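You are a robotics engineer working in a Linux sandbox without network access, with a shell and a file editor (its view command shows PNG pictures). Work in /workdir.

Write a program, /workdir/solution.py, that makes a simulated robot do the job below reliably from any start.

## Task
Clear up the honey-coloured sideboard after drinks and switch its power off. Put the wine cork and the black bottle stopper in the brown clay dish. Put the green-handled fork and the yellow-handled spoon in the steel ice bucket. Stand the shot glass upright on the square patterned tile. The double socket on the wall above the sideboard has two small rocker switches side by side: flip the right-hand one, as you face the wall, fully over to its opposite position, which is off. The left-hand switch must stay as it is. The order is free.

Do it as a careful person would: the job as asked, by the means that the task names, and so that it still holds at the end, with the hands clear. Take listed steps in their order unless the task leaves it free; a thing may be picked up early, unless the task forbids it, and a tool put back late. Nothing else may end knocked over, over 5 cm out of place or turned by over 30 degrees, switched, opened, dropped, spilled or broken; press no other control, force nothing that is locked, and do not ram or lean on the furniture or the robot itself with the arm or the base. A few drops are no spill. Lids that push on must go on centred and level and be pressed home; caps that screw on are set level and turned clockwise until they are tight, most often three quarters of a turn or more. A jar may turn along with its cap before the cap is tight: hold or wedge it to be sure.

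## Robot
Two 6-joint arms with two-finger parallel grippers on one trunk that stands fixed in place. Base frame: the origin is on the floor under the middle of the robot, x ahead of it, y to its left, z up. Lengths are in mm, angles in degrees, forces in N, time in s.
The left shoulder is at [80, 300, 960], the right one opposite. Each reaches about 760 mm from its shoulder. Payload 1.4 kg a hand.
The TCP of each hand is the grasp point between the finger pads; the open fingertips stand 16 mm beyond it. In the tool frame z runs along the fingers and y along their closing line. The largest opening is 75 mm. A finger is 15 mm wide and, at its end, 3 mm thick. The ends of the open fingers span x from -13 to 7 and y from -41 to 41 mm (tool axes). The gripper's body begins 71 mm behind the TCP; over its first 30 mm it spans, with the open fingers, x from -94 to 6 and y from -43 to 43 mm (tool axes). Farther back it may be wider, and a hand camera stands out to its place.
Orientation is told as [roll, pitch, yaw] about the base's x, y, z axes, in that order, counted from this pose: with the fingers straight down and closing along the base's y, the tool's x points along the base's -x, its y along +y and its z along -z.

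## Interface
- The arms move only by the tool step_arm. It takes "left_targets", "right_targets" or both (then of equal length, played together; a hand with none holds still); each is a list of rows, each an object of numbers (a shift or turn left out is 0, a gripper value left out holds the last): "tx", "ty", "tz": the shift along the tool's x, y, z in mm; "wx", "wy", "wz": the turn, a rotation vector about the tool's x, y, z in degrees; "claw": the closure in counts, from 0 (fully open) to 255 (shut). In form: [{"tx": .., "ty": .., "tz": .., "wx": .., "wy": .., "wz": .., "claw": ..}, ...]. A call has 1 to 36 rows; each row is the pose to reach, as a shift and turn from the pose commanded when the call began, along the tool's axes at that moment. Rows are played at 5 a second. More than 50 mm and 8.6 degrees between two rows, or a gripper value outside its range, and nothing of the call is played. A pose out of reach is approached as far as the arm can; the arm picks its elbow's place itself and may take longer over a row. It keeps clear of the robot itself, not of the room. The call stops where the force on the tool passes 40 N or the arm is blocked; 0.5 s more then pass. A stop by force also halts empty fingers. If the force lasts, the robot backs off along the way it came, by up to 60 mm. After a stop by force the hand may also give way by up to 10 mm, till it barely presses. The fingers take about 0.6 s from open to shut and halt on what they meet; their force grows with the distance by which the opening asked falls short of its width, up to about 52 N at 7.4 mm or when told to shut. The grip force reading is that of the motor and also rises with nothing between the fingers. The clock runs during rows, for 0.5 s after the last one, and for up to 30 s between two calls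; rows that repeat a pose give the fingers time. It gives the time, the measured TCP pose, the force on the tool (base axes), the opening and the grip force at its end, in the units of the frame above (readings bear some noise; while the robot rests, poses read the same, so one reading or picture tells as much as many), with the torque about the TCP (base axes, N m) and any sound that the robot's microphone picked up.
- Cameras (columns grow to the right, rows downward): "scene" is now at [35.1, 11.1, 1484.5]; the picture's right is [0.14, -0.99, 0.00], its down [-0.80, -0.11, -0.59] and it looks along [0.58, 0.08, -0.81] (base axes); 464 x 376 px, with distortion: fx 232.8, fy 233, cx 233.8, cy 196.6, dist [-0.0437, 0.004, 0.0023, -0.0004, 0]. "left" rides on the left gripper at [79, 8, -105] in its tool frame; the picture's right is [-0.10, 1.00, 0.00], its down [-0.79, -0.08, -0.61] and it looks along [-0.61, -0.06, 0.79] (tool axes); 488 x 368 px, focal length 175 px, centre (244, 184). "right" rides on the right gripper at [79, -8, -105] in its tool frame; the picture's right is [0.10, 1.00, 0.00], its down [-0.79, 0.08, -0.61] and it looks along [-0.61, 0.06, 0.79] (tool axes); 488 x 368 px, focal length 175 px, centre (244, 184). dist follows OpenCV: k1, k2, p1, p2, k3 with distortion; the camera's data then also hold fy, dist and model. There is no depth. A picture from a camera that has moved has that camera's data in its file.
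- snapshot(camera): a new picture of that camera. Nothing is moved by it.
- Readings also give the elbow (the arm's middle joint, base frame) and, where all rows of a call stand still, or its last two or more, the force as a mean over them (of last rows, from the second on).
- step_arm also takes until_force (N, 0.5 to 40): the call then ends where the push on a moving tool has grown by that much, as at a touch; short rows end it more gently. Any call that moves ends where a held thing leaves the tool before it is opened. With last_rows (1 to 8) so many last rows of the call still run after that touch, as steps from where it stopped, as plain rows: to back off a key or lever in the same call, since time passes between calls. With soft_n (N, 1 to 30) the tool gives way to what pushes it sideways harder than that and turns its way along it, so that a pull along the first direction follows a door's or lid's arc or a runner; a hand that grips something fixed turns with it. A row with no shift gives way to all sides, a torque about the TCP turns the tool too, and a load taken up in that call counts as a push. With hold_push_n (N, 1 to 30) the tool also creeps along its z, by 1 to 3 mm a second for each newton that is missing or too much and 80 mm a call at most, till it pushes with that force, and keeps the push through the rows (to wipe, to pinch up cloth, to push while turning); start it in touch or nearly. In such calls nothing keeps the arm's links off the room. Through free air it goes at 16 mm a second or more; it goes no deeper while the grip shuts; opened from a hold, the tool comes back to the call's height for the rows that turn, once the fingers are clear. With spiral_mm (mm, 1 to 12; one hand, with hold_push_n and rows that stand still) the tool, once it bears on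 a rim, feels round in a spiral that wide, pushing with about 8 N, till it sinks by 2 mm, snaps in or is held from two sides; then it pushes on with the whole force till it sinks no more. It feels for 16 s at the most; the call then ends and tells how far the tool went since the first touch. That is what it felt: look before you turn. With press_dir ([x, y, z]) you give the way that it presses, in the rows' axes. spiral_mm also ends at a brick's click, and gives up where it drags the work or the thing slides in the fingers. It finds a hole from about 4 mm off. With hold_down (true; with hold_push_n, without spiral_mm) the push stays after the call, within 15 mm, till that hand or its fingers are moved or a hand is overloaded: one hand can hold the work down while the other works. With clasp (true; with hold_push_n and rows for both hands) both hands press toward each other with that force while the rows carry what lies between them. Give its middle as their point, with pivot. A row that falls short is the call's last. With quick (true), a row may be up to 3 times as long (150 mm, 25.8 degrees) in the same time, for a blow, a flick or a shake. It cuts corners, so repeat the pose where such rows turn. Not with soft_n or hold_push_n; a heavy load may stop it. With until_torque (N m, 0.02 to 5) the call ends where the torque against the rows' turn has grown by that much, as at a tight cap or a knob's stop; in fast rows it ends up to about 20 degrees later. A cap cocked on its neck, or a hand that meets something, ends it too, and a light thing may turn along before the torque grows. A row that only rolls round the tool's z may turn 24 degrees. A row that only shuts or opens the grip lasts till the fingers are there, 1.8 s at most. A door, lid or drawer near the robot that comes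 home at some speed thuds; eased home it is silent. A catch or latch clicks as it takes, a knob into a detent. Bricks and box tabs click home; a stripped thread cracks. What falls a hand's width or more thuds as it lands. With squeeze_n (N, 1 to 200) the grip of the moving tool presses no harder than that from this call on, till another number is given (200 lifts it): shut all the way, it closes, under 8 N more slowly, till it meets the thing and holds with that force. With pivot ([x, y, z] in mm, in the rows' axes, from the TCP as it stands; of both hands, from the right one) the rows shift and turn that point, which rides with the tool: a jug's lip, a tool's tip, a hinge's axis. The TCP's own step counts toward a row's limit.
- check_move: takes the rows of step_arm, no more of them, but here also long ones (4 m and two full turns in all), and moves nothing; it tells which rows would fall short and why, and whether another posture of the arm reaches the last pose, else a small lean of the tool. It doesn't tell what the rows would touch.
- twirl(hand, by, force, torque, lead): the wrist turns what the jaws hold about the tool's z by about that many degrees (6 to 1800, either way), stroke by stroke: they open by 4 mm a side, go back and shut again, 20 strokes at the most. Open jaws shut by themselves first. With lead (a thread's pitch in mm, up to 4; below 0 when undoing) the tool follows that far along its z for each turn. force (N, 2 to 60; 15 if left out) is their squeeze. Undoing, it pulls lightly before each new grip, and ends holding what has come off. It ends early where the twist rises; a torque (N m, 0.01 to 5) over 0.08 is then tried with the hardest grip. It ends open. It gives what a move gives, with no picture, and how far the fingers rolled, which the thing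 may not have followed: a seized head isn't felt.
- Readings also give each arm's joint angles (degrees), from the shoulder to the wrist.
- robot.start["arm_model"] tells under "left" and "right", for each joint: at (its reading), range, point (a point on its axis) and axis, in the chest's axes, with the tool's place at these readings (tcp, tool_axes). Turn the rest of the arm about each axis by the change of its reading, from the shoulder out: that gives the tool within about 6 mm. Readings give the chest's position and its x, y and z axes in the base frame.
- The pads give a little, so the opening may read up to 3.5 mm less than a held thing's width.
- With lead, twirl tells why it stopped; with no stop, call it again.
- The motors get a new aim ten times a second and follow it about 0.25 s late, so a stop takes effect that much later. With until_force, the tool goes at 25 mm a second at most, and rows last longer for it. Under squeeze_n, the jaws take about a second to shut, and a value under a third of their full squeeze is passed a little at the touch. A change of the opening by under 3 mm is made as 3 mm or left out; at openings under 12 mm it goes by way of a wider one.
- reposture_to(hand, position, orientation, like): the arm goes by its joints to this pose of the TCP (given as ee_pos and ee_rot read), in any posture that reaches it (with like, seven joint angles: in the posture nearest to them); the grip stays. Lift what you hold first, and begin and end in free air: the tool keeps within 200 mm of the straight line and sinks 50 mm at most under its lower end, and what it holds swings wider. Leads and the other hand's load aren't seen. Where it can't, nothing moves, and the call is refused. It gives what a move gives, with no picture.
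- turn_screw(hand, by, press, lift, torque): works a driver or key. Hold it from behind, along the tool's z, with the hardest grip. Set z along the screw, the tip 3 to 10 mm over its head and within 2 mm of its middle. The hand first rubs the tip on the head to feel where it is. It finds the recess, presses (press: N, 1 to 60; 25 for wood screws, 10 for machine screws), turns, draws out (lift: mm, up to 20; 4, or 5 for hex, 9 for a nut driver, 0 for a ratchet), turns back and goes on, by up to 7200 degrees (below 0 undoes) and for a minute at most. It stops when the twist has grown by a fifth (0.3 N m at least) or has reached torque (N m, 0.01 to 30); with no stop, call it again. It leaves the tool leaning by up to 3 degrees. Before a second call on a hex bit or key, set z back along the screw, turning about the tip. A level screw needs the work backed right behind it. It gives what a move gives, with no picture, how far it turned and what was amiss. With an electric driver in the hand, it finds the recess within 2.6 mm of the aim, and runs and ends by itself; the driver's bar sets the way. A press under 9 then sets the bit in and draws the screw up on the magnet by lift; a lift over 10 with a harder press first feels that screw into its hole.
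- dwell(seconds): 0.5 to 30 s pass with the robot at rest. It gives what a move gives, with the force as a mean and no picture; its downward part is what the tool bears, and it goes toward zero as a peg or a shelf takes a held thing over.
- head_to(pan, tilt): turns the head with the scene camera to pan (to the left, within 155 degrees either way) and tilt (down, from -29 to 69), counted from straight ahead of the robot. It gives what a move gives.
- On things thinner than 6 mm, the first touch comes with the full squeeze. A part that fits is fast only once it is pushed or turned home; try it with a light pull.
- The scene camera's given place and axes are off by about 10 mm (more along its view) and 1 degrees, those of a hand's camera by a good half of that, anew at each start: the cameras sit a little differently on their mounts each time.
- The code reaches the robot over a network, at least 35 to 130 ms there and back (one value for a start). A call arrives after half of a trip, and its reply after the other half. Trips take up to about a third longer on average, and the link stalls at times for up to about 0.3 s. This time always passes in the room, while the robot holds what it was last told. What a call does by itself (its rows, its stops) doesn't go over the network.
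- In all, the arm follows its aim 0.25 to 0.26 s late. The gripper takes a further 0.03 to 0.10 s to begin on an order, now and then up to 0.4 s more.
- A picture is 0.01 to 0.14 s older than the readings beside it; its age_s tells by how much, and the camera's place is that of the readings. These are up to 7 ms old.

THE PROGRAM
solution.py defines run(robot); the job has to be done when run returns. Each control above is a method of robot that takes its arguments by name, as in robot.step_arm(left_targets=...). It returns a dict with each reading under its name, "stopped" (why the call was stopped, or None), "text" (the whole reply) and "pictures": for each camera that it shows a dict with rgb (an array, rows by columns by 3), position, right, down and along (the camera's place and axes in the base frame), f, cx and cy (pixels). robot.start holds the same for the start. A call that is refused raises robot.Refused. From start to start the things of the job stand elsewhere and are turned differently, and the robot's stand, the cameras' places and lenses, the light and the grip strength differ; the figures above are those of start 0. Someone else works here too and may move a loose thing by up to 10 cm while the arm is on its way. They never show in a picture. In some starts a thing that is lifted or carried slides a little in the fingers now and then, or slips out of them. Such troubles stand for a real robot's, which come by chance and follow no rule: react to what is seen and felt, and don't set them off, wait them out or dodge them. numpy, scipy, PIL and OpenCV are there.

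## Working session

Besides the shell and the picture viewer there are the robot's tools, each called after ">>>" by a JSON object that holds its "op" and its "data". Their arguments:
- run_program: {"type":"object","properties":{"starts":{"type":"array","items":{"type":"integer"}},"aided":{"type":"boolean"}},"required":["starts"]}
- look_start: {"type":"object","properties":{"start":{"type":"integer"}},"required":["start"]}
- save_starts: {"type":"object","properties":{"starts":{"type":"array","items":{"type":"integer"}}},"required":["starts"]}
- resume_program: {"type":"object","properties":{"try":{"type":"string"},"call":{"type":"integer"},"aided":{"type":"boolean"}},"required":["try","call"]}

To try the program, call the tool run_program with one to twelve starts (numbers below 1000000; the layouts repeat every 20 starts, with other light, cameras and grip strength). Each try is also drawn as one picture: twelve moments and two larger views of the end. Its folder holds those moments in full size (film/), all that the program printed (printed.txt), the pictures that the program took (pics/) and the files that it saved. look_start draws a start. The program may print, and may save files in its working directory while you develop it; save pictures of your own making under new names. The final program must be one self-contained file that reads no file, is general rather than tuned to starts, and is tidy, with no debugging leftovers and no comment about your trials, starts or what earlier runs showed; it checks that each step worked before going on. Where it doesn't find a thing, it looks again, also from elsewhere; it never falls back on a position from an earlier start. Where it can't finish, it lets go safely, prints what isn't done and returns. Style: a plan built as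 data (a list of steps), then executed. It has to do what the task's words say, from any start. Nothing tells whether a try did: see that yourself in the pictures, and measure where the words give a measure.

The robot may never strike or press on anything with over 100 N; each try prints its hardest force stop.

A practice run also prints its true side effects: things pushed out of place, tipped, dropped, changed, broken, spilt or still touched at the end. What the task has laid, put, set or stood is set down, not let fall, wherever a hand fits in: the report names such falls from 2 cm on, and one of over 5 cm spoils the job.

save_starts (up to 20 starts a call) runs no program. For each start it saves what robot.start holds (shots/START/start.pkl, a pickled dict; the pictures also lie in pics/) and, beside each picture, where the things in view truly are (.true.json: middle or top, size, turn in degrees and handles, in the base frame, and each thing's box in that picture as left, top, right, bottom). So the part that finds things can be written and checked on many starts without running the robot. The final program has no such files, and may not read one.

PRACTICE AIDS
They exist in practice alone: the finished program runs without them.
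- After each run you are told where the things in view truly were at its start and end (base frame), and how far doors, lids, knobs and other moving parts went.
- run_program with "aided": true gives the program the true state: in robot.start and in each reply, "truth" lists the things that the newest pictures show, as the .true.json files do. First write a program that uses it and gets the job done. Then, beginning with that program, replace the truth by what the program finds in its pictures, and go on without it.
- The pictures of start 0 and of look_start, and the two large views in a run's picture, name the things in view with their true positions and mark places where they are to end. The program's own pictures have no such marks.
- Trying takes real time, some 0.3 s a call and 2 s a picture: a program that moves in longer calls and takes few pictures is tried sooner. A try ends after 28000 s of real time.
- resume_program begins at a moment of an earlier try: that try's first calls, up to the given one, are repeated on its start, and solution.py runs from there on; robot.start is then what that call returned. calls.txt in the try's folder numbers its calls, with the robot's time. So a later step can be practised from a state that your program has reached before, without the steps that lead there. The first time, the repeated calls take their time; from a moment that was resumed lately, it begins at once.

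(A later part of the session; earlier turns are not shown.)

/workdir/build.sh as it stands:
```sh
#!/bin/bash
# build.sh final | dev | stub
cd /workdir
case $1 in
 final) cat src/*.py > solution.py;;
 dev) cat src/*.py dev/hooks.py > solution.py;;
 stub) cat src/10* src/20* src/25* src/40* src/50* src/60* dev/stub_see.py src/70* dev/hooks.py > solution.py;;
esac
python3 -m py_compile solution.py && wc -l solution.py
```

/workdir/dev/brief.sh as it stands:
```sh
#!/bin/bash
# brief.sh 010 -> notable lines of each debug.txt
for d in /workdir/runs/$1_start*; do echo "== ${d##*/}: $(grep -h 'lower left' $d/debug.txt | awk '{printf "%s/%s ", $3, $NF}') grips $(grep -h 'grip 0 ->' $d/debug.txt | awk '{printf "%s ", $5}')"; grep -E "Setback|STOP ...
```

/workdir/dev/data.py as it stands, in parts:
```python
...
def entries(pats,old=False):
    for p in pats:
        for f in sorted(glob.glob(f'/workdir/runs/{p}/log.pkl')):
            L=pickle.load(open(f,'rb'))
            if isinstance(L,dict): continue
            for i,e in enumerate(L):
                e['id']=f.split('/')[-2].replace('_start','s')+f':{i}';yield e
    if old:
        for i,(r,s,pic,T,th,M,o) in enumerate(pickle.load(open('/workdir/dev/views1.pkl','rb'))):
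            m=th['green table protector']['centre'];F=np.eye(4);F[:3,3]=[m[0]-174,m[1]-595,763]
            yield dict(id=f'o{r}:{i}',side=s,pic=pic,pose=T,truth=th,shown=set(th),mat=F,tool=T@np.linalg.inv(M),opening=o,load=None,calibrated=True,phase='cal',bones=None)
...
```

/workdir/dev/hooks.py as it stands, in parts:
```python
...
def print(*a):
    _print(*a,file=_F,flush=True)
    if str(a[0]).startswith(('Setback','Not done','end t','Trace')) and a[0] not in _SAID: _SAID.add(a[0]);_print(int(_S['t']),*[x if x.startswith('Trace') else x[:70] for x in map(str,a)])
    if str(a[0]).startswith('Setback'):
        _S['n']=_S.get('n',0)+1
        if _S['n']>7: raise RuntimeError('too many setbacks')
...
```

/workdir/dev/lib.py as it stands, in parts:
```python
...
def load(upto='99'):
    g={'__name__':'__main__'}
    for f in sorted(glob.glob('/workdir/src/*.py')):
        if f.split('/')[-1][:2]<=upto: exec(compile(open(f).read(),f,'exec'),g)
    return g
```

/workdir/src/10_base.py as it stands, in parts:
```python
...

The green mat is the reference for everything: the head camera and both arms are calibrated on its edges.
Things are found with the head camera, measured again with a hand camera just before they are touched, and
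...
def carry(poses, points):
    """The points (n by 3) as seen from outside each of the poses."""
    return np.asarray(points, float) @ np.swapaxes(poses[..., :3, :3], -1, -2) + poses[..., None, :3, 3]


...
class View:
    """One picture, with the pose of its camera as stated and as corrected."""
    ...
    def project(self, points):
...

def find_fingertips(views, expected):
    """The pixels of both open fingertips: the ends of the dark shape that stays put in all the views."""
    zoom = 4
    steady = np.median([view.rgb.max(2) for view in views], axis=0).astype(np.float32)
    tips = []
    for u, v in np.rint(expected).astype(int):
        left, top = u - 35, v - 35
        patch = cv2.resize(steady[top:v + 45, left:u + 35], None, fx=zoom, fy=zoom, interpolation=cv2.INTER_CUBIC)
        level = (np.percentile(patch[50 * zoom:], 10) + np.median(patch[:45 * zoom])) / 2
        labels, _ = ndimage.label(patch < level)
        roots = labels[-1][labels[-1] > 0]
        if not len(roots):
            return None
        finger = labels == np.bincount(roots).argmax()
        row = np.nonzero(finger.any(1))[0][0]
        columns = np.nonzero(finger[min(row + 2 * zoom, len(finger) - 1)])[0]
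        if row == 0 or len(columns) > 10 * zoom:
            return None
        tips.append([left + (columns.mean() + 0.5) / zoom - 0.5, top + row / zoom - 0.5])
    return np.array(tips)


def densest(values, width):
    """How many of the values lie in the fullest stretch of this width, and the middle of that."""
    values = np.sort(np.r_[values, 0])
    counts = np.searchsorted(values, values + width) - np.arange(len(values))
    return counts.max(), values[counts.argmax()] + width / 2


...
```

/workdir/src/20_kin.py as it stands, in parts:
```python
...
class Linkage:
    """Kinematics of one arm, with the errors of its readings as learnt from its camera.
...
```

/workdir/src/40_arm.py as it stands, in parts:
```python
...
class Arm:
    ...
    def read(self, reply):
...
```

```bash
cd /workdir/dev && cat seetest.py | head -60; ls ../runs | tail -30
```

```text
from data import *
import time,json
G=load('69');globals().update({k:v for k,v in G.items() if not k.startswith('__')})
BY={k.name:k for k in KINDS}
def matpts(mat): return mat.point(*combinations(np.arange(20,MAT_DEPTH-10,8),np.arange(20,MAT_LENGTH/2,8)))
def mkview(e,bal={}):
    v=View(e['pic']);v.pose=e['pose'];mat=Mat(e['mat'][:2,3],bearing(e['mat'][:3,0]))
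    if e['tool'] is not None:
        hide_hand(v,e['tool'],e['opening'],Thing(BY[e['load'][0]],e['load'][1]) if e['load'] else None)
        if e['side']=='scene': hide_arm(v,e['bones'],e['tool'])
    if 'gain' in e: v.rgb=(v.rgb*e['gain']).astype(np.float32)
    else: bal.setdefault((e['id'].split(':')[0],e['side']),ColourBalance()).apply(v,matpts(mat))
    return v,mat
def world(e):
    "truth frame -> program frame"
    m=e['truth'].get('green table protector')
    return np.eye(4) if m is None or e.get('mat') is None else e['mat']@inverse(pose([m['centre'][0]-174,m['centre'][1]-595,763]))
def truth(k,e):
    t=true_thing(G,k,e);return t and Thing(k,world(e)@t.pose)
def err(t,tr):
    k=t.kind;d=t.position+k.grip_places[0]*t.axis-tr.position-k.grip_places[0]*tr.axis
    per=90 if k.square else 180 if k is CORK else 360
    a=0 if (t.standing and not k.square) else (bearing(t.pose[:3,0] if k.square else t.axis)-bearing(tr.pose[:3,0] if k.square else tr.axis)+per/2)%per-per/2
    return d,a
def draw(v,things,col=(255,0,255),z=1):
    im=cv2.resize(v.rgb,None,fx=z,fy=z,interpolation=cv2.INTER_CUBIC);im[cv2.resize(v.hidden.astype(np.uint8),None,fx=z,fy=z,interpolation=0)>0]*=.75
    for t in things:
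        for _,_,S in LOOKS[t.kind][1]:
            for p in v.project(outline(v,[carry(t.pose,s) for s in S])[0]): cv2.circle(im,tuple(np.rint((p+.5)*z-.5).clip(-9,5000).astype(int).tolist()),0,col,-1)
    return im
def inbucket(k,e): return k in(FORK,SPOON) and e['truth'][TN[k.name]]['foot_top_z'][1]>830
def picfile(p):
    j=json.load(open(p+'.json'));j['rgb']=cv2.imread(p+'.png')[...,::-1].copy();return j
WIDE=box(np.arange(350,750,10),np.arange(-300,700,10),[TOP])
def tmat(th):
    m=th.get('green table protector',{'centre':[476,729]})['centre'];return Mat([m[0]-174,m[1]-595],0)
def shot_views():
    from layouts import layout
    for s in sorted(map(int,os.listdir('/workdir/shots'))):
        st,th=layout(s);T=tmat(th);v=View(st['pictures']['scene'])
        for side in('left','right'):
            L=Linkage(st,side);tool=pose(st[side+'_ee_pos'],Rotation.from_euler('xyz',st[side+'_ee_rot'],degrees=True).as_matrix()@FINGERS_DOWN)
            hide_hand(v,tool,75,None);hide_arm(v,L.skeleton(L.nominal_joints(tool))[0],tool)
        v.hidden=ndimage.binary_dilation(v.hidden,iterations=4)
        ColourBalance().apply(v,matpts(T));v.pose=v.stated@head_correction([v],T)
        yield v,T,dict(truth=th,id=f'shot{s}',mat=T.frame,side='scene',shown=set(th),load=None,phase='shot')
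002_start0
003_start1
003_start13
003_start4
003_start9
004_start0
005_start17
005_start2
005_start5
005_start6
005_start7
005_start8
007_start17
007_start2
007_start5
007_start7
008_start17
009_start17
009_start2
009_start5
009_start7
010_start1
010_start17
010_start3
010_start6
010_start7
010_start8
```

```bash
cd /workdir/dev && cat > tiptest.py <<'E'
from seetest import *
import glob
src=open('/workdir/src/10_base.py').read()
f=src[src.index('def find_fingertips'):src.index('def densest')]
F={}
for q in (50,75,90):
    g=dict(G);exec(f.replace("np.median([view.rgb.max(2) for view in views], axis=0)",f"np.percentile([view.rgb.max(2) for view in views], {q}, axis=0)").replace("np.percentile([view.rgb.max(2) for view in views], 75, axis=0)",f"np.percentile([view.rgb.max(2) for view in views], {q}, axis=0)"),g);F[q]=g['find_fingertips']
for d in sorted(glob.glob('/workdir/runs/'+sys.argv[1]+'_start*')):
    L=pickle.load(open(d+'/log.pkl','rb'))
    for side in('left','right'):
        es=[e for e in L if e['side']==side and not e['calibrated']][:8]
        vs=[]
        for e in es:
            v=View(e['pic']);v.pose=e['pose']
            if 'gain' in e: v.rgb=v.rgb*e['gain']
            vs.append(v)
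        ex=vs[0].project(carry(es[0]['tool'],Linkage.SIGHTED_TIPS))
        r={q:F[q](vs,ex) for q in F}
        print(d[-11:],side,len(vs),*[None if r[q] is None else (r[q]-ex).ravel().round(1) for q in F])
E
export OMP_NUM_THREADS=1 OPENBLAS_NUM_THREADS=1; python3 tiptest.py '0[01][079]'
```

```text
007_start17 left 8 [-4.2  3.1 -8.5  4. ] [-4.2  3.1 -8.3  4.3] [-4.2  2.8 -8.5  4. ]
007_start17 right 8 [-2.   5.7 -3.2  4.6] [-1.9  5.7 -3.   4.6] [-2.   5.7 -3.   4.6]
/007_start2 left 8 [ 5.4 -7.1  8.1 -7.1] [ 5.4 -7.1  8.1 -7.1] [ 5.6 -7.3  8.1 -7.1]
/007_start2 right 8 [-6.8  1.5 -2.1  3.2] [-6.9  1.5 -2.   3.2] [-6.8  1.5 -2.   3.2]
/007_start5 left 8 [ 0.6 -1.6  1.1 -1.6] [ 0.6 -1.6  1.2 -1.3] [ 0.6 -1.6  1.2 -1.6]
/007_start5 right 8 [-6.3  0.8 -9.9 -0.2] [-6.3  0.6 -9.9 -0.2] [-6.3  0.6 -9.9 -0.2]
/007_start7 left 8 [-1.  -2.8  1.1 -2.2] [-1.1 -2.8  1.1 -2.2] [-1.1 -2.8  1.4 -1.7]
/007_start7 right 8 None [ 1.5  3.8 -1.6  4.5] [ 1.5  3.8 -1.6  4.5]
009_start17 left 8 [-4.2  3.1 -8.5  4. ] [-4.2  3.1 -8.5  4. ] [-4.2  2.8 -8.5  4. ]
009_start17 right 8 [-2.   5.7 -3.   4.6] [-2.   5.7 -3.2  4.6] [-2.   5.7 -3.2  4.6]
/009_start2 left 8 [ 5.4 -7.1  8.1 -7.1] [ 5.6 -7.3  8.1 -7.1] [ 5.6 -7.3  8.1 -7.1]
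/009_start2 right 8 [-6.6  1.5 -2.1  3.2] [-6.8  1.5 -2.   3.2] [-6.9  1.5 -2.   3.2]
/009_start5 left 8 [ 0.6 -1.6  1.2 -1.6] [ 0.6 -1.6  1.2 -1.3] [ 0.6 -1.6  1.3 -1.6]
/009_start5 right 8 [ -6.3   0.8 -10.   -0.7] [ -6.3   0.6 -10.   -0.2] [ -6.3   0.6 -10.   -0.2]
/009_start7 left 8 [-1.  -2.8  1.2 -2. ] [-1.1 -2.8  1.1 -2.2] [-1.1 -2.8  1.5 -2. ]
/009_start7 right 8 None [ 1.5  3.8 -1.6  4.5] [ 1.5  3.8 -1.6  4.5]
/010_start1 left 8 [-5.6 -6.4 -0.8 -7. ] [-5.6 -6.4 -0.8 -7. ] [-5.6 -6.4 -0.9 -7.3]
/010_start1 right 8 [-2.6  2.  -3.5  2.1] [-2.6  2.  -3.4  2.1] [-2.7  2.  -3.4  2.1]
010_start17 left 8 [-4.2  3.1 -8.5  4. ] [-4.2  3.1 -8.5  4. ] [-4.2  2.8 -8.5  4. ]
010_start17 right 8 [-2.   5.7 -3.2  4.6] [-1.8  5.5 -3.2  4.6] [-2.   5.7 -3.2  4.6]
/010_start3 left 8 [ 3.  -1.   7.4 -2.2] [ 3.1 -1.   7.3 -2.5] [ 3.  -1.   7.4 -2.5]
/010_start3 right 8 [ 0.3 -3.5 -1.1 -2.8] [ 0.2 -3.3 -1.  -2.8] [ 0.3 -3.  -1.1 -2.8]
/010_start6 left 8 [ 4.9  2.5 -0.6  2.4] [ 4.8  2.5 -0.8  2.4] [ 4.9  2.5 -0.8  2.4]
/010_start6 right 8 [-4.7 -2.2 -2.4 -2.3] [-4.6 -2.4 -2.6 -2.3] [-4.7 -2.4 -2.4 -2.3]
/010_start7 left 8 [-1.1 -2.8  1.2 -2. ] [-1.1 -2.8  1.1 -2.2] [-1.1 -2.8  1.4 -1.7]
/010_start7 right 8 None [ 1.6  3.8 -1.4  4.5] [ 1.5  3.8 -1.6  4.5]
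/010_start8 left 8 [ 7.5 -2.8  3.1 -2.2] [ 7.5 -2.8  3.  -2.2] [ 7.3 -2.8  2.8 -2.2]
/010_start8 right 8 [-8.1 -0.3 -8.9 -0.6] [-8.  -0.  -8.8 -0.6] [-8.  -0.  -8.8 -0.6]
```

```bash
cd /workdir && sed -i 's/steady = np.median(\[view.rgb.max(2) for view in views\], axis=0)/steady = np.percentile([view.rgb.max(2) for view in views], 80, axis=0)/' src/10_base.py && grep -n "steady = " src/10_base.py && ./build.sh dev
```

```text
266:    steady = np.percentile([view.rgb.max(2) for view in views], 80, axis=0).astype(np.float32)
1921 solution.py
```

>>> {"op": "run_program", "data": {"starts": [0,4,9,10,11,12], "aided": true}}

```text
start 0: the program ran to its end; ended at 418 s after 223 calls; force stops 0; side effects: none; picture: runs/011_start0/film.png
truly, at the start (base frame, mm): wine cork middle [500.0, -142.0, 774.0], turned 0.0 degrees; clay cazuela middle [640.0, -102.0, 780.0], turned 0.0 degrees; bottle stopper middle [480.0, -20.0, 783.0], turned 131.0 degrees; tapas fork middle [423.0, 53.0, 767.0], turned 88.0 degrees; ice bucket middle [638.0, 91.0, 822.0], turned 9.0 degrees; coffee spoon middle [480.0, 128.0, 767.0], turned 90.0 degrees; shot glass middle [491.0, 235.0, 791.0], turned -105.0 degrees; tile coaster middle [626.0, 269.0, 767.0], turned -10.0 degrees; fourth socket switch middle [779.0, -115.0, 1067.0], turned to 7.0 degrees (shut -7.0, open 7.0); third socket switch middle [779.0, -85.0, 1067.0], turned to -7.0 degrees (shut -7.0, open 7.0); green table protector middle [526.0, 433.0, 761.0], turned 0.0 degrees; bar drawer middle [508.0, 480.0, 623.0], slid to 0.0 (shut 0.0, open 291.0); red painted cup middle [645.0, 558.0, 813.0], turned 0.0 degrees; picnic drawer middle [508.0, 70.0, 623.0], slid to 0.0 (shut 0.0, open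 291.0); ceramic globe lantern middle [575.0, 663.0, 868.0], turned 0.0 degrees
truly, at the end (base frame, mm): wine cork middle [642.0, -81.0, 780.0], turned 59.0 degrees; clay cazuela middle [640.0, -102.0, 780.0], turned 0.0 degrees; bottle stopper middle [639.0, -130.0, 789.0], turned 116.0 degrees; tapas fork middle [651.0, 82.0, 828.0], turned 164.0 degrees; ice bucket middle [638.0, 91.0, 822.0], turned 9.0 degrees; coffee spoon middle [639.0, 92.0, 824.0], turned 161.0 degrees; shot glass middle [624.0, 272.0, 799.0], turned -90.0 degrees; tile coaster middle [626.0, 269.0, 767.0], turned -10.0 degrees; fourth socket switch middle [779.0, -115.0, 1067.0], turned to -7.0 degrees (shut -7.0, open 7.0); third socket switch middle [779.0, -85.0, 1067.0], turned to -7.0 degrees (shut -7.0, open 7.0); citronella candle middle [428.0, 703.0, 816.0], turned 0.0 degrees
truly, parts that move: fourth socket switch turns from -7 (shut) to 7 (open) degrees: 7 at the start, -7 to 7 on the way, -7 at the end; third socket switch turns from -7 (shut) to 7 (open) degrees: -7 at the start, -7 to -7 on the way, -7 at the end; bar drawer slides from 0 (shut) to 291 (open) mm: 0 at the start, 0 to 0 on the way, 0 at the end; picnic drawer slides from 0 (shut) to 291 (open) mm: 0 at the start, 0 to 0 on the way, 0 at the end; picnic cupboard bolt slides from 0 (shut) to 24 (open) mm: 0 at the start, 0 to 0 on the way, 0 at the end
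417 end t 417.5 cpu 46

start 4: the program ran to its end; ended at 453 s after 239 calls; force stops 0; side effects: none; picture: runs/011_start4/film.png
truly, at the start (base frame, mm): wine cork middle [435.0, -136.0, 774.0], turned -38.0 degrees; clay cazuela middle [579.0, -117.0, 780.0], turned -92.0 degrees; bottle stopper middle [374.0, -136.0, 783.0], turned 158.0 degrees; tapas fork middle [365.0, -41.0, 767.0], turned -176.0 degrees; ice bucket middle [570.0, 28.0, 822.0], turned 0.0 degrees; coffee spoon middle [421.0, 119.0, 767.0], turned 74.0 degrees; shot glass middle [391.0, 229.0, 791.0], turned -131.0 degrees; tile coaster middle [581.0, 163.0, 767.0], turned -116.0 degrees; fourth socket switch middle [729.0, -265.0, 1067.0], turned to 7.0 degrees (shut -7.0, open 7.0); third socket switch middle [729.0, -235.0, 1067.0], turned to -7.0 degrees (shut -7.0, open 7.0); green table protector middle [476.0, 363.0, 761.0], turned 0.0 degrees; bar drawer middle [458.0, 330.0, 623.0], slid to 0.0 (shut 0.0, open 291.0); red painted cup middle [595.0, 488.0, 813.0], turned 0.0 degrees; ceramic globe lantern middle [525.0, 593.0, 868.0], turned 0.0 degrees; picnic drawer middle [458.0, -80.0, 623.0], slid to 0.0 (shut 0.0, open 291.0)
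truly, at the end (base frame, mm): wine cork middle [578.0, -95.0, 780.0], turned 74.0 degrees; clay cazuela middle [579.0, -117.0, 780.0], turned -92.0 degrees; bottle stopper middle [577.0, -142.0, 789.0], turned 157.0 degrees; tapas fork middle [575.0, 32.0, 824.0], turned -148.0 degrees; ice bucket middle [570.0, 28.0, 822.0], turned 0.0 degrees; coffee spoon middle [558.0, 26.0, 829.0], turned 134.0 degrees; shot glass middle [581.0, 163.0, 799.0], turned -145.0 degrees; tile coaster middle [581.0, 163.0, 767.0], turned -116.0 degrees; fourth socket switch middle [729.0, -265.0, 1067.0], turned to -7.0 degrees (shut -7.0, open 7.0); third socket switch middle [729.0, -235.0, 1067.0], turned to -7.0 degrees (shut -7.0, open 7.0); citronella candle middle [378.0, 633.0, 816.0], turned 0.0 degrees; ceramic globe lantern middle [525.0, 593.0, 868.0], turned 0.0 degrees; green table protector middle [476.0, 363.0, 761.0], turned 0.0 degrees; copper wine rack middle [505.0, 780.0, 945.0], turned 18.0 degrees
truly, parts that move: fourth socket switch turns from -7 (shut) to 7 (open) degrees: 7 at the start, -7 to 7 on the way, -7 at the end; third socket switch turns from -7 (shut) to 7 (open) degrees: -7 at the start, -7 to -7 on the way, -7 at the end; bar drawer slides from 0 (shut) to 291 (open) mm: 0 at the start, 0 to 0 on the way, 0 at the end; picnic drawer slides from 0 (shut) to 291 (open) mm: 0 at the start, 0 to 0 on the way, 0 at the end; picnic cupboard bolt slides from 0 (shut) to 24 (open) mm: 0 at the start, 0 to 0 on the way, 0 at the end; bar cupboard bolt slides from 0 (shut) to 24 (open) mm: 0 at the start, 0 to 0 on the way, 0 at the end
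119 Setback: the fork has moved
452 end t 452.5 cpu 55

start 9: the program ran to its end; ended at 528 s after 289 calls; force stops 1, the hardest at 40 N; side effects: none; picture: runs/011_start9/film.png
truly, at the start (base frame, mm): wine cork middle [500.0, -220.0, 774.0], turned 0.0 degrees; clay cazuela middle [640.0, -180.0, 780.0], turned 0.0 degrees; bottle stopper middle [500.0, -130.0, 783.0], turned 0.0 degrees; tapas fork middle [460.0, -40.0, 767.0], turned 90.0 degrees; ice bucket middle [620.0, 20.0, 822.0], turned 0.0 degrees; coffee spoon middle [480.0, 50.0, 767.0], turned 90.0 degrees; shot glass middle [480.0, 140.0, 791.0], turned 0.0 degrees; tile coaster middle [600.0, 190.0, 767.0], turned 0.0 degrees; green table protector middle [526.0, 355.0, 761.0], turned 0.0 degrees; bar drawer middle [508.0, 280.0, 623.0], slid to 0.0 (shut 0.0, open 291.0); red painted cup middle [645.0, 480.0, 813.0], turned 0.0 degrees; picnic drawer middle [508.0, -130.0, 623.0], slid to 0.0 (shut 0.0, open 291.0); citronella candle middle [428.0, 625.0, 816.0], turned 0.0 degrees; ceramic globe lantern middle [575.0, 585.0, 868.0], turned 0.0 degrees
truly, at the end (base frame, mm): wine cork middle [619.0, -197.0, 780.0], turned 28.0 degrees; clay cazuela middle [640.0, -180.0, 780.0], turned 0.0 degrees; bottle stopper middle [643.0, -155.0, 789.0], turned -1.0 degrees; tapas fork middle [632.0, 7.0, 829.0], turned 145.0 degrees; ice bucket middle [620.0, 20.0, 822.0], turned 0.0 degrees; coffee spoon middle [626.0, 26.0, 822.0], turned 171.0 degrees; shot glass middle [601.0, 191.0, 799.0], turned 0.0 degrees; tile coaster middle [600.0, 190.0, 767.0], turned 0.0 degrees; third socket switch middle [779.0, -285.0, 1067.0], turned to -7.0 degrees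 (shut -7.0, open 7.0); citronella candle middle [428.0, 625.0, 816.0], turned 0.0 degrees
truly, parts that move: bar drawer slides from 0 (shut) to 291 (open) mm: 0 at the start, 0 to 0 on the way, 0 at the end; picnic drawer slides from 0 (shut) to 291 (open) mm: 0 at the start, 0 to 0 on the way, 0 at the end; third socket switch turns from -7 (shut) to 7 (open) degrees: -7 at the start, -7 to -7 on the way, -7 at the end; fourth socket switch turns from -7 (shut) to 7 (open) degrees: 7 at the start, -7 to 7 on the way, -7 at the end; picnic cupboard bolt slides from 0 (shut) to 24 (open) mm: 0 at the start, 0 to 0 on the way, 0 at the end; bar cupboard bolt slides from 0 (shut) to 24 (open) mm: 0 at the start, 0 to 0 on the way, 0 at the end
368 Setback: the right arm cannot reach
518 Setback: the right arm stopped: stopped in row 3 (right hand): the for
528 end t 528.4 cpu 60

start 10: the program ran to its end; ended at 447 s after 247 calls; force stops 0; side effects: none; picture: runs/011_start10/film.png
truly, at the start (base frame, mm): wine cork middle [474.0, -6.0, 774.0], turned 93.0 degrees; clay cazuela middle [690.0, -50.0, 780.0], turned 0.0 degrees; bottle stopper middle [579.0, 7.0, 783.0], turned 109.0 degrees; tapas fork middle [510.0, 90.0, 767.0], turned 90.0 degrees; ice bucket middle [677.0, 137.0, 822.0], turned 53.0 degrees; coffee spoon middle [530.0, 180.0, 767.0], turned 90.0 degrees; shot glass middle [530.0, 270.0, 791.0], turned 0.0 degrees; tile coaster middle [650.0, 320.0, 767.0], turned 0.0 degrees; third socket switch middle [829.0, -285.0, 1067.0], turned to -7.0 degrees (shut -7.0, open 7.0); green table protector middle [576.0, 485.0, 761.0], turned 0.0 degrees; bar drawer middle [558.0, 280.0, 623.0], slid to 0.0 (shut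 0.0, open 291.0); picnic drawer middle [558.0, -130.0, 623.0], slid to 0.0 (shut 0.0, open 291.0); red painted cup middle [695.0, 610.0, 813.0], turned 0.0 degrees
truly, at the end (base frame, mm): wine cork middle [688.0, -80.0, 780.0], turned 30.0 degrees; clay cazuela middle [690.0, -50.0, 780.0], turned 0.0 degrees; bottle stopper middle [695.0, -21.0, 789.0], turned 97.0 degrees; tapas fork middle [700.0, 145.0, 831.0], turned 179.0 degrees; ice bucket middle [677.0, 137.0, 822.0], turned 53.0 degrees; coffee spoon middle [683.0, 131.0, 819.0], turned 170.0 degrees; shot glass middle [646.0, 321.0, 799.0], turned 0.0 degrees; tile coaster middle [650.0, 320.0, 767.0], turned 0.0 degrees; fourth socket switch middle [829.0, -315.0, 1067.0], turned to -7.0 degrees (shut -7.0, open 7.0); third socket switch middle [829.0, -285.0, 1067.0], turned to -7.0 degrees (shut -7.0, open 7.0)
truly, parts that move: third socket switch turns from -7 (shut) to 7 (open) degrees: -7 at the start, -7 to -7 on the way, -7 at the end; bar drawer slides from 0 (shut) to 291 (open) mm: 0 at the start, 0 to 0 on the way, 0 at the end; picnic drawer slides from 0 (shut) to 291 (open) mm: 0 at the start, 0 to 0 on the way, 0 at the end; fourth socket switch turns from -7 (shut) to 7 (open) degrees: 7 at the start, -7 to 7 on the way, -7 at the end; picnic cupboard bolt slides from 0 (shut) to 24 (open) mm: 0 at the start, 0 to 0 on the way, 0 at the end; bar cupboard bolt slides from 0 (shut) to 24 (open) mm: 0 at the start, 0 to 0 on the way, 0 at the end; cutlery drawer slides from 0 (shut) to 291 (open) mm: 0 at the start, 0 to 0 on the way, 0 at the end
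235 Setback: the bottle stopper does not stay put
447 end t 447.1 cpu 46

start 11: the program ran to its end; ended at 467 s after 253 calls; force stops 0; side effects: none; picture: runs/011_start11/film.png
truly, at the start (base frame, mm): wine cork middle [518.0, -170.0, 774.0], turned -57.0 degrees; clay cazuela middle [622.0, -167.0, 780.0], turned -92.0 degrees; bottle stopper middle [461.0, -142.0, 783.0], turned -126.0 degrees; tapas fork middle [409.0, -36.0, 767.0], turned 67.0 degrees; ice bucket middle [631.0, 62.0, 822.0], turned -174.0 degrees; coffee spoon middle [480.0, 49.0, 767.0], turned 90.0 degrees; shot glass middle [421.0, 257.0, 791.0], turned 70.0 degrees; tile coaster middle [534.0, 261.0, 767.0], turned 26.0 degrees; fourth socket switch middle [779.0, -215.0, 1067.0], turned to 7.0 degrees (shut -7.0, open 7.0); third socket switch middle [779.0, -185.0, 1067.0], turned to -7.0 degrees (shut -7.0, open 7.0); green table protector middle [526.0, 354.0, 761.0], turned 0.0 degrees; bar drawer middle [508.0, 380.0, 623.0], slid to 0.0 (shut 0.0, open 291.0); red painted cup middle [645.0, 479.0, 813.0], turned 0.0 degrees; citronella candle middle [428.0, 624.0, 816.0], turned 0.0 degrees; ceramic globe lantern middle [575.0, 584.0, 868.0], turned 0.0 degrees; picnic drawer middle [508.0, -30.0, 623.0], slid to 0.0 (shut 0.0, open 291.0)
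truly, at the end (base frame, mm): wine cork middle [623.0, -194.0, 780.0], turned -134.0 degrees; clay cazuela middle [622.0, -167.0, 780.0], turned -91.0 degrees; bottle stopper middle [614.0, -143.0, 789.0], turned -141.0 degrees; tapas fork middle [644.0, 57.0, 828.0], turned 165.0 degrees; ice bucket middle [631.0, 62.0, 822.0], turned -174.0 degrees; coffee spoon middle [632.0, 64.0, 824.0], turned 167.0 degrees; shot glass middle [532.0, 263.0, 799.0], turned 69.0 degrees; tile coaster middle [534.0, 261.0, 767.0], turned 26.0 degrees; fourth socket switch middle [779.0, -215.0, 1067.0], turned to -7.0 degrees (shut -7.0, open 7.0); third socket switch middle [779.0, -185.0, 1067.0], turned to -7.0 degrees (shut -7.0, open 7.0); citronella candle middle [428.0, 624.0, 816.0], turned 0.0 degrees; ceramic globe lantern middle [575.0, 584.0, 868.0], turned 0.0 degrees
truly, parts that move: fourth socket switch turns from -7 (shut) to 7 (open) degrees: 7 at the start, -7 to 7 on the way, -7 at the end; third socket switch turns from -7 (shut) to 7 (open) degrees: -7 at the start, -7 to -7 on the way, -7 at the end; bar drawer slides from 0 (shut) to 291 (open) mm: 0 at the start, 0 to 0 on the way, 0 at the end; picnic drawer slides from 0 (shut) to 291 (open) mm: 0 at the start, 0 to 0 on the way, 0 at the end; picnic cupboard bolt slides from 0 (shut) to 24 (open) mm: 0 at the start, 0 to 0 on the way, 0 at the end
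466 end t 466.5 cpu 56

start 12: the program ran to its end; ended at 453 s after 232 calls; force stops 0; side effects: none; picture: runs/011_start12/film.png
truly, at the start (base frame, mm): wine cork middle [431.0, -185.0, 774.0], turned -17.0 degrees; clay cazuela middle [590.0, -180.0, 780.0], turned 0.0 degrees; bottle stopper middle [365.0, -213.0, 783.0], turned -23.0 degrees; tapas fork middle [373.0, -82.0, 767.0], turned -77.0 degrees; ice bucket middle [570.0, 1.0, 822.0], turned -111.0 degrees; coffee spoon middle [447.0, 10.0, 767.0], turned 93.0 degrees; shot glass middle [564.0, 165.0, 791.0], turned -59.0 degrees; tile coaster middle [454.0, 243.0, 767.0], turned 168.0 degrees; fourth socket switch middle [729.0, -265.0, 1067.0], turned to 7.0 degrees (shut -7.0, open 7.0); third socket switch middle [729.0, -235.0, 1067.0], turned to -7.0 degrees (shut -7.0, open 7.0); green table protector middle [476.0, 355.0, 761.0], turned 0.0 degrees; bar drawer middle [458.0, 330.0, 623.0], slid to 0.0 (shut 0.0, open 291.0); red painted cup middle [595.0, 480.0, 813.0], turned 0.0 degrees; ceramic globe lantern middle [525.0, 585.0, 868.0], turned 0.0 degrees; citronella candle middle [378.0, 625.0, 816.0], turned 0.0 degrees; picnic drawer middle [458.0, -80.0, 623.0], slid to 0.0 (shut 0.0, open 291.0)
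truly, at the end (base frame, mm): wine cork middle [586.0, -205.0, 780.0], turned 59.0 degrees; clay cazuela middle [589.0, -179.0, 780.0], turned -1.0 degrees; bottle stopper middle [588.0, -154.0, 789.0], turned -23.0 degrees; tapas fork middle [574.0, 9.0, 825.0], turned -156.0 degrees; ice bucket middle [570.0, 1.0, 822.0], turned -111.0 degrees; coffee spoon middle [598.0, -5.0, 828.0], turned -147.0 degrees; shot glass middle [451.0, 244.0, 799.0], turned -44.0 degrees; tile coaster middle [454.0, 243.0, 767.0], turned 168.0 degrees; fourth socket switch middle [729.0, -265.0, 1067.0], turned to -7.0 degrees (shut -7.0, open 7.0); third socket switch middle [729.0, -235.0, 1067.0], turned to -7.0 degrees (shut -7.0, open 7.0); citronella candle middle [378.0, 625.0, 816.0], turned 0.0 degrees; ceramic globe lantern middle [525.0, 585.0, 868.0], turned 0.0 degrees; copper wine rack middle [505.0, 772.0, 945.0], turned 18.0 degrees; reserva wine bottle middle [482.0, 765.0, 1039.0], turned 19.0 degrees
truly, parts that move: fourth socket switch turns from -7 (shut) to 7 (open) degrees: 7 at the start, -7 to 7 on the way, -7 at the end; third socket switch turns from -7 (shut) to 7 (open) degrees: -7 at the start, -7 to -7 on the way, -7 at the end; bar drawer slides from 0 (shut) to 291 (open) mm: 0 at the start, 0 to 0 on the way, 0 at the end; picnic drawer slides from 0 (shut) to 291 (open) mm: 0 at the start, 0 to 0 on the way, 0 at the end; picnic cupboard bolt slides from 0 (shut) to 24 (open) mm: 0 at the start, 0 to 0 on the way, 0 at the end
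364 Setback: the shot glass has moved
452 end t 452.4 cpu 52
```

```bash
cd /workdir; dev/brief.sh 011 10; grep -n -B14 -A8 "cannot reach" runs/011_start9/debug.txt | cut -c1-150; grep -n -B8 -A8 "STOP" runs/011_start9/debug.txt | cut -c1-170
```

```text
== 011_start0: 3.2/13.3 0.3/13.3 1.1/11.6 2.9/20.1 0.8/40.5  grips 13.3 13.3 11.6 20.1 40.5 
  196 #30 scene  MISSING ice bucket in: fork
== 011_start10: -0.8/13.2 2.6/13.2 -0.4/11.2 1.3/20.1 0.9/40.6  grips 13.2 13.5 11.2 20.1 40.6 
  119 #25 scene  MISSING ice bucket in:
Setback: the bottle stopper does not stay put
== 011_start11: 2.6/13.0 -2.4/13.0 1.4/11.8 1.6/19.9 2.4/19.9 1.1/37.4  grips 13.0 13.0 11.8 19.9 19.9 37.4 
  125 #25 scene  MISSING ice bucket in:
  196 #30 scene  MISSING ice bucket in: fork
308 set_down wine cork mat
== 011_start12: 2.7/13.0 3.9/13.0 -0.3/12.0 1.1/20.0 0.3/40.2  grips 13.0 13.0 12.0 20.0 40.2 
  141 #25 scene  MISSING ice bucket in:
  365 #44 left  MISSING shot glass in: fork spoon
Setback: the shot glass has moved
== 011_start4: 3.7/13.3 -1.2/13.0 1.3/11.5 2.3/19.8 1.5/38.1  grips 13.6 13.0 11.5 19.8 38.1 
  120 #24 right MISSING fork in:
Setback: the fork has moved
== 011_start9: 2.5/12.7 3.2/13.2 0.7/13.2 4.0/11.5 0.5/19.9 3.6/19.9 1.5/38.6  grips 12.7 13.2 13.2 11.5 19.9 19.9 38.6 
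130 set_down fork mat
  257 #34 scene  MISSING ice bucket in: fork
Setback: the right arm cannot reach
369 set_down wine cork mat
  STOP stopped in row 3 (right hand): the force on the tool passed its limit at 40 N (the readings are from af
Setback: the right arm stopped: stopped in row 3 (right hand): the force on the tool passed its limit at 40 N 
53-  314 #39 right dish 15,4  in: fork spoon
54-  lower left 4.0 [2.8 0.5 5.6] open 11.5
55-  327 grip 46 -> 46.6 0.1 at [ 639.4 -131.9  805. ] tilt 30.0
56-329 lookout [ 640.3 -130.6  789. ]
57-  334 #40 right dish 16,5 | pper 18,2  in: fork spoon
58-334 survey
59-  340 #41 scene dish 2,1 | cket 3,2 | tile 1,-0 | pper 2,-0 | cork 3,-3 | lass 3,0  in: fork spoon
60-340 take wine cork right [ 489.6 -207.4  774. ]
61-  348 #42 right cork 0,-0  in: fork spoon
62-  352 #43 right cork 2,-1  in: fork spoon
63-  356 #44 right cork 2,-0  in: fork spoon
64-  363 grip 0 -> 19.9 32.6 at [ 483.6 -205.6  782.7] tilt 22.0
65-365 set_down wine cork clay dish
66-  369 #45 right dish 21,7  in: fork spoon
67:Setback: the right arm cannot reach
68-369 set_down wine cork mat
69-  lower left 0.5 [-0.2  1.6  1.3] open 19.9
70-  383 grip 34 -> 34.1 0.1 at [ 492.4 -155.   782.2] tilt 23.0
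71-385 lookout [ 497.1 -154.1  774. ]
72-  389 #46 right dish 2,2 | pper 3,0 | cork 2,1  in: fork spoon
73-389 survey
74-  394 #47 scene dish 2,1 | cket 3,1 | tile 1,-0 | pper 2,-0 | cork 2,1 | lass 3,0  in: fork spoon
75-394 take wine cork right [ 498.6 -154.1  774. ]
102-  506 #59 socket [426.  -61.3 304.1] 1 7.0
103-   press [ 711.5 -293.8 1069.1] [-6.3  0.2  0.1] False
104-  508 #60 socket [427.3 -60.6 304.3] 1 7.0
105-  510 #61 socket [428.  -59.5 304.5] 1 7.0
106-510 switch
107-   press [ 748.8 -289.6 1075.3] [-7.3 -0.6 -0.2] False
108-   press [ 752.1 -289.8 1075.1] [-8.2 -0.5 -0.1] False
109-   press [ 754.1 -289.3 1074.9] [-10.4  -0.1  -0.5] False
110:  STOP stopped in row 3 (right hand): the force on the tool passed its limit at 40 N (the readings are from after the stop); the commanded pose is now the measured on
111-  SOUND heard click
112-   press [ 755.3 -289.  1077.5] [ 3.9 -0.1  1.5] True
113-Setback: the right arm stopped: stopped in row 3 (right hand): the force on the tool passed its limit at 40 N (the readings are from after the stop); the commanded po
114-  520 #62 socket [427.  -60.7 306.2] -1 -7.0
115-520 survey
116-  528 #63 scene dish 2,1 | cket 2,2 | tile 5,0 | pper 1,-2 | cork 3,-1 | lass 4,3  in: fork spoon
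117-end t 528.4 cpu 60
```

```bash
cd /workdir && grep -n -B8 -A6 "stay put" runs/011_start10/debug.txt | cut -c1-150; grep -n -B5 -A6 "has moved" runs/011_start4/debug.txt runs/011_start12/debug.txt -h | cut -c1-150
```

```text
35-207 survey
36-  215 #32 scene dish 5,1 | cket 10,8 | tile 3,8 | pper 3,4 | cork 3,4 | lass 8,11  in: fork spoon
37-215 take bottle stopper right [614.9  -8.8 783. ]
38-  225 #33 right pper -3,-2 | cork -1,-1  in: fork spoon
39-  227 #34 right pper 2,-3  in: fork spoon
40-  230 #35 right pper 1,-2  in: fork spoon
41-  232 #36 right pper 8,-12  in: fork spoon
42-  235 #37 right pper -1,-6  in: fork spoon
43:Setback: the bottle stopper does not stay put
44-238 survey
45-  245 #38 scene dish 5,1 | cket 10,8 | tile 3,8 | pper 3,6 | cork 3,4 | lass 8,11  in: fork spoon
46-245 take bottle stopper right [653.5  50.9 783. ]
47-  254 #39 right pper -0,-2  in: fork spoon
48-  settle miss [-1.  -0.  -1.8] [0.1 0.1 0.2]
49-  263 #40 right pper 3,-5  in: fork spoon
9-87 lookout [566.9  38.5 881. ]
10-  98 #22 left dish 1,3 | cket -1,-1 | fork 1,0  in:
11-98 take fork right [361.  -33.2 767.5]
12-  115 #23 right pper 0,1 | fork 1,1 | poon 0,1 | cork 2,1  in:
13-  120 #24 right pper 0,-0 | poon 1,0 | cork 1,-1 MISSING fork in:
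14:Setback: the fork has moved
15-  122 grip 52 -> 52.1 0.3 at [409.3 -33.6 811.3] tilt 10.0
16-124 survey
17-  130 #25 scene dish 2,1 | cket 3,1 | tile 1,1 | pper 0,1 | fork 3,0 | poon 1,-0 | cork 2,1 | lass 2,1  in:
18-130 take fork right [397.5 -74.2 767.5]
19-  141 #26 right pper 0,0 | fork 1,0 | poon 0,1 | cork 1,0  in:
20-  148 #27 right pper 1,-0 | fork 2,0 | poon 1,1 | cork 1,-0  in:
--
58-343 survey
59-  349 #42 scene dish 1,1 | cket 1,0 | tile 2,-1 | pper 1,-1 | cork 3,0 | lass 5,0  in: fork spoon
60-349 take shot glass left [549.2 186.3 790.5]
61-  357 #43 left lass 1,3  in: fork spoon
62-  365 #44 left  MISSING shot glass in: fork spoon
63:Setback: the shot glass has moved
64-368 survey
65-  373 #45 scene dish 1,2 | cket 2,0 | tile 2,-1 | pper 1,-1 | cork 3,0 | lass 5,0  in: fork spoon
66-373 take shot glass left [545.1 189.3 790.5]
67-  381 #46 left lass 3,3  in: fork spoon
68-  389 #47 left lass -0,1  in: fork spoon
69-  393 grip 0 -> 40.2 33.9 at [543.8 187.4 797.3] tilt 23.0
```

```bash
cd /workdir && for d in runs/01[01]_start*; do echo "${d##*/}: $(grep -A100 -m2 ' switch$' $d/debug.txt | tac | sed '/ switch$/q' | tac | grep press | sed -E 's/.*press \[ *([0-9.]+) .*\] \[ *(-?[0-9.]+).*\] (T|F).*/\1:\2\3/' | tr '\n' ' ')"; done; cd dev; export OMP_NUM_THREADS=1 OPENBLAS_NUM_THREADS=1; cat sh.py; python3 sh.py 3 011s9:39,40,45 011s10:33,36,37 011s12:43,44,47
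```

```text
010_start1: 754.1:-8.F 756.8:-8.6F 757.6:-13.5F 759.5:-22.7T 
010_start17: 704.9:-6.4F 707.6:-11.F 709.2:-18.8T 
010_start3: 736.3:-7.5F 739.1:-11.F 741.1:-10.6T 
010_start6: 770.9:-7.4F 773.2:-14.3F 774.6:-22.6T 
010_start7: 718.2:-9.F 720.1:-13.8F 722.1:-15.5T 
010_start8: 798.4:-11.7F 799.7:-10.6F 801.4:-12.1F 802.1:-15.F 803.4:-13.7T 
011_start0: 747.5:-10.9F 749.3:-9.8F 752.4:-15.9F 754.2:-17.T 
011_start10: 846.8:-10.3F 849.:-8.7F 850.9:-10.4F 853.5:-12.5F 855.2:-10.3F 857.:-14.1F 857.8:-17.8F 859.4:-22.9T 
011_start11: 752.3:-8.5F 755.6:-10.4T 
011_start12: 678.2:-9.1F 692.9:-5.6F 694.1:-10.9F 696.1:-22.7T 
011_start4: 706.3:-6.7F 708.7:-11.4T 
011_start9: 748.8:-7.3F 752.1:-8.2F 754.1:-10.4F 755.3:3.9T 
# sh.py cols run:idx,idx ... -> view/m.png, with truth (cyan) and the believed load (magenta)
from seetest import *
ims=[]
for a in sys.argv[2:]:
    r,ii=a.split(':');E=list(entries([r.replace('s','_start')]))
    for i in map(int,ii.split(',')):
        e=E[i];v,mat=mkview(e);L=[Thing(BY[e['load'][0]],e['tool']@e['load'][1])] if e['load'] else []
        im=draw(v,L+[Thing(BY[k],p) for k,p in e.get('seen',{}).items()])
        if e['side']=='scene':
            c=v.project(mat.point(170,300)).astype(int);im=draw(v,L+[Thing(BY[k],p) for k,p in e.get('seen',{}).items()],z=2)[max(c[1]-85,0)*2:(c[1]+65)*2,max(c[0]-120,0)*2:(c[0]+120)*2]
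        ims.append(label(im[:330],e['id']))
montage(ims,int(sys.argv[1]),'/workdir/view/m.png')
```

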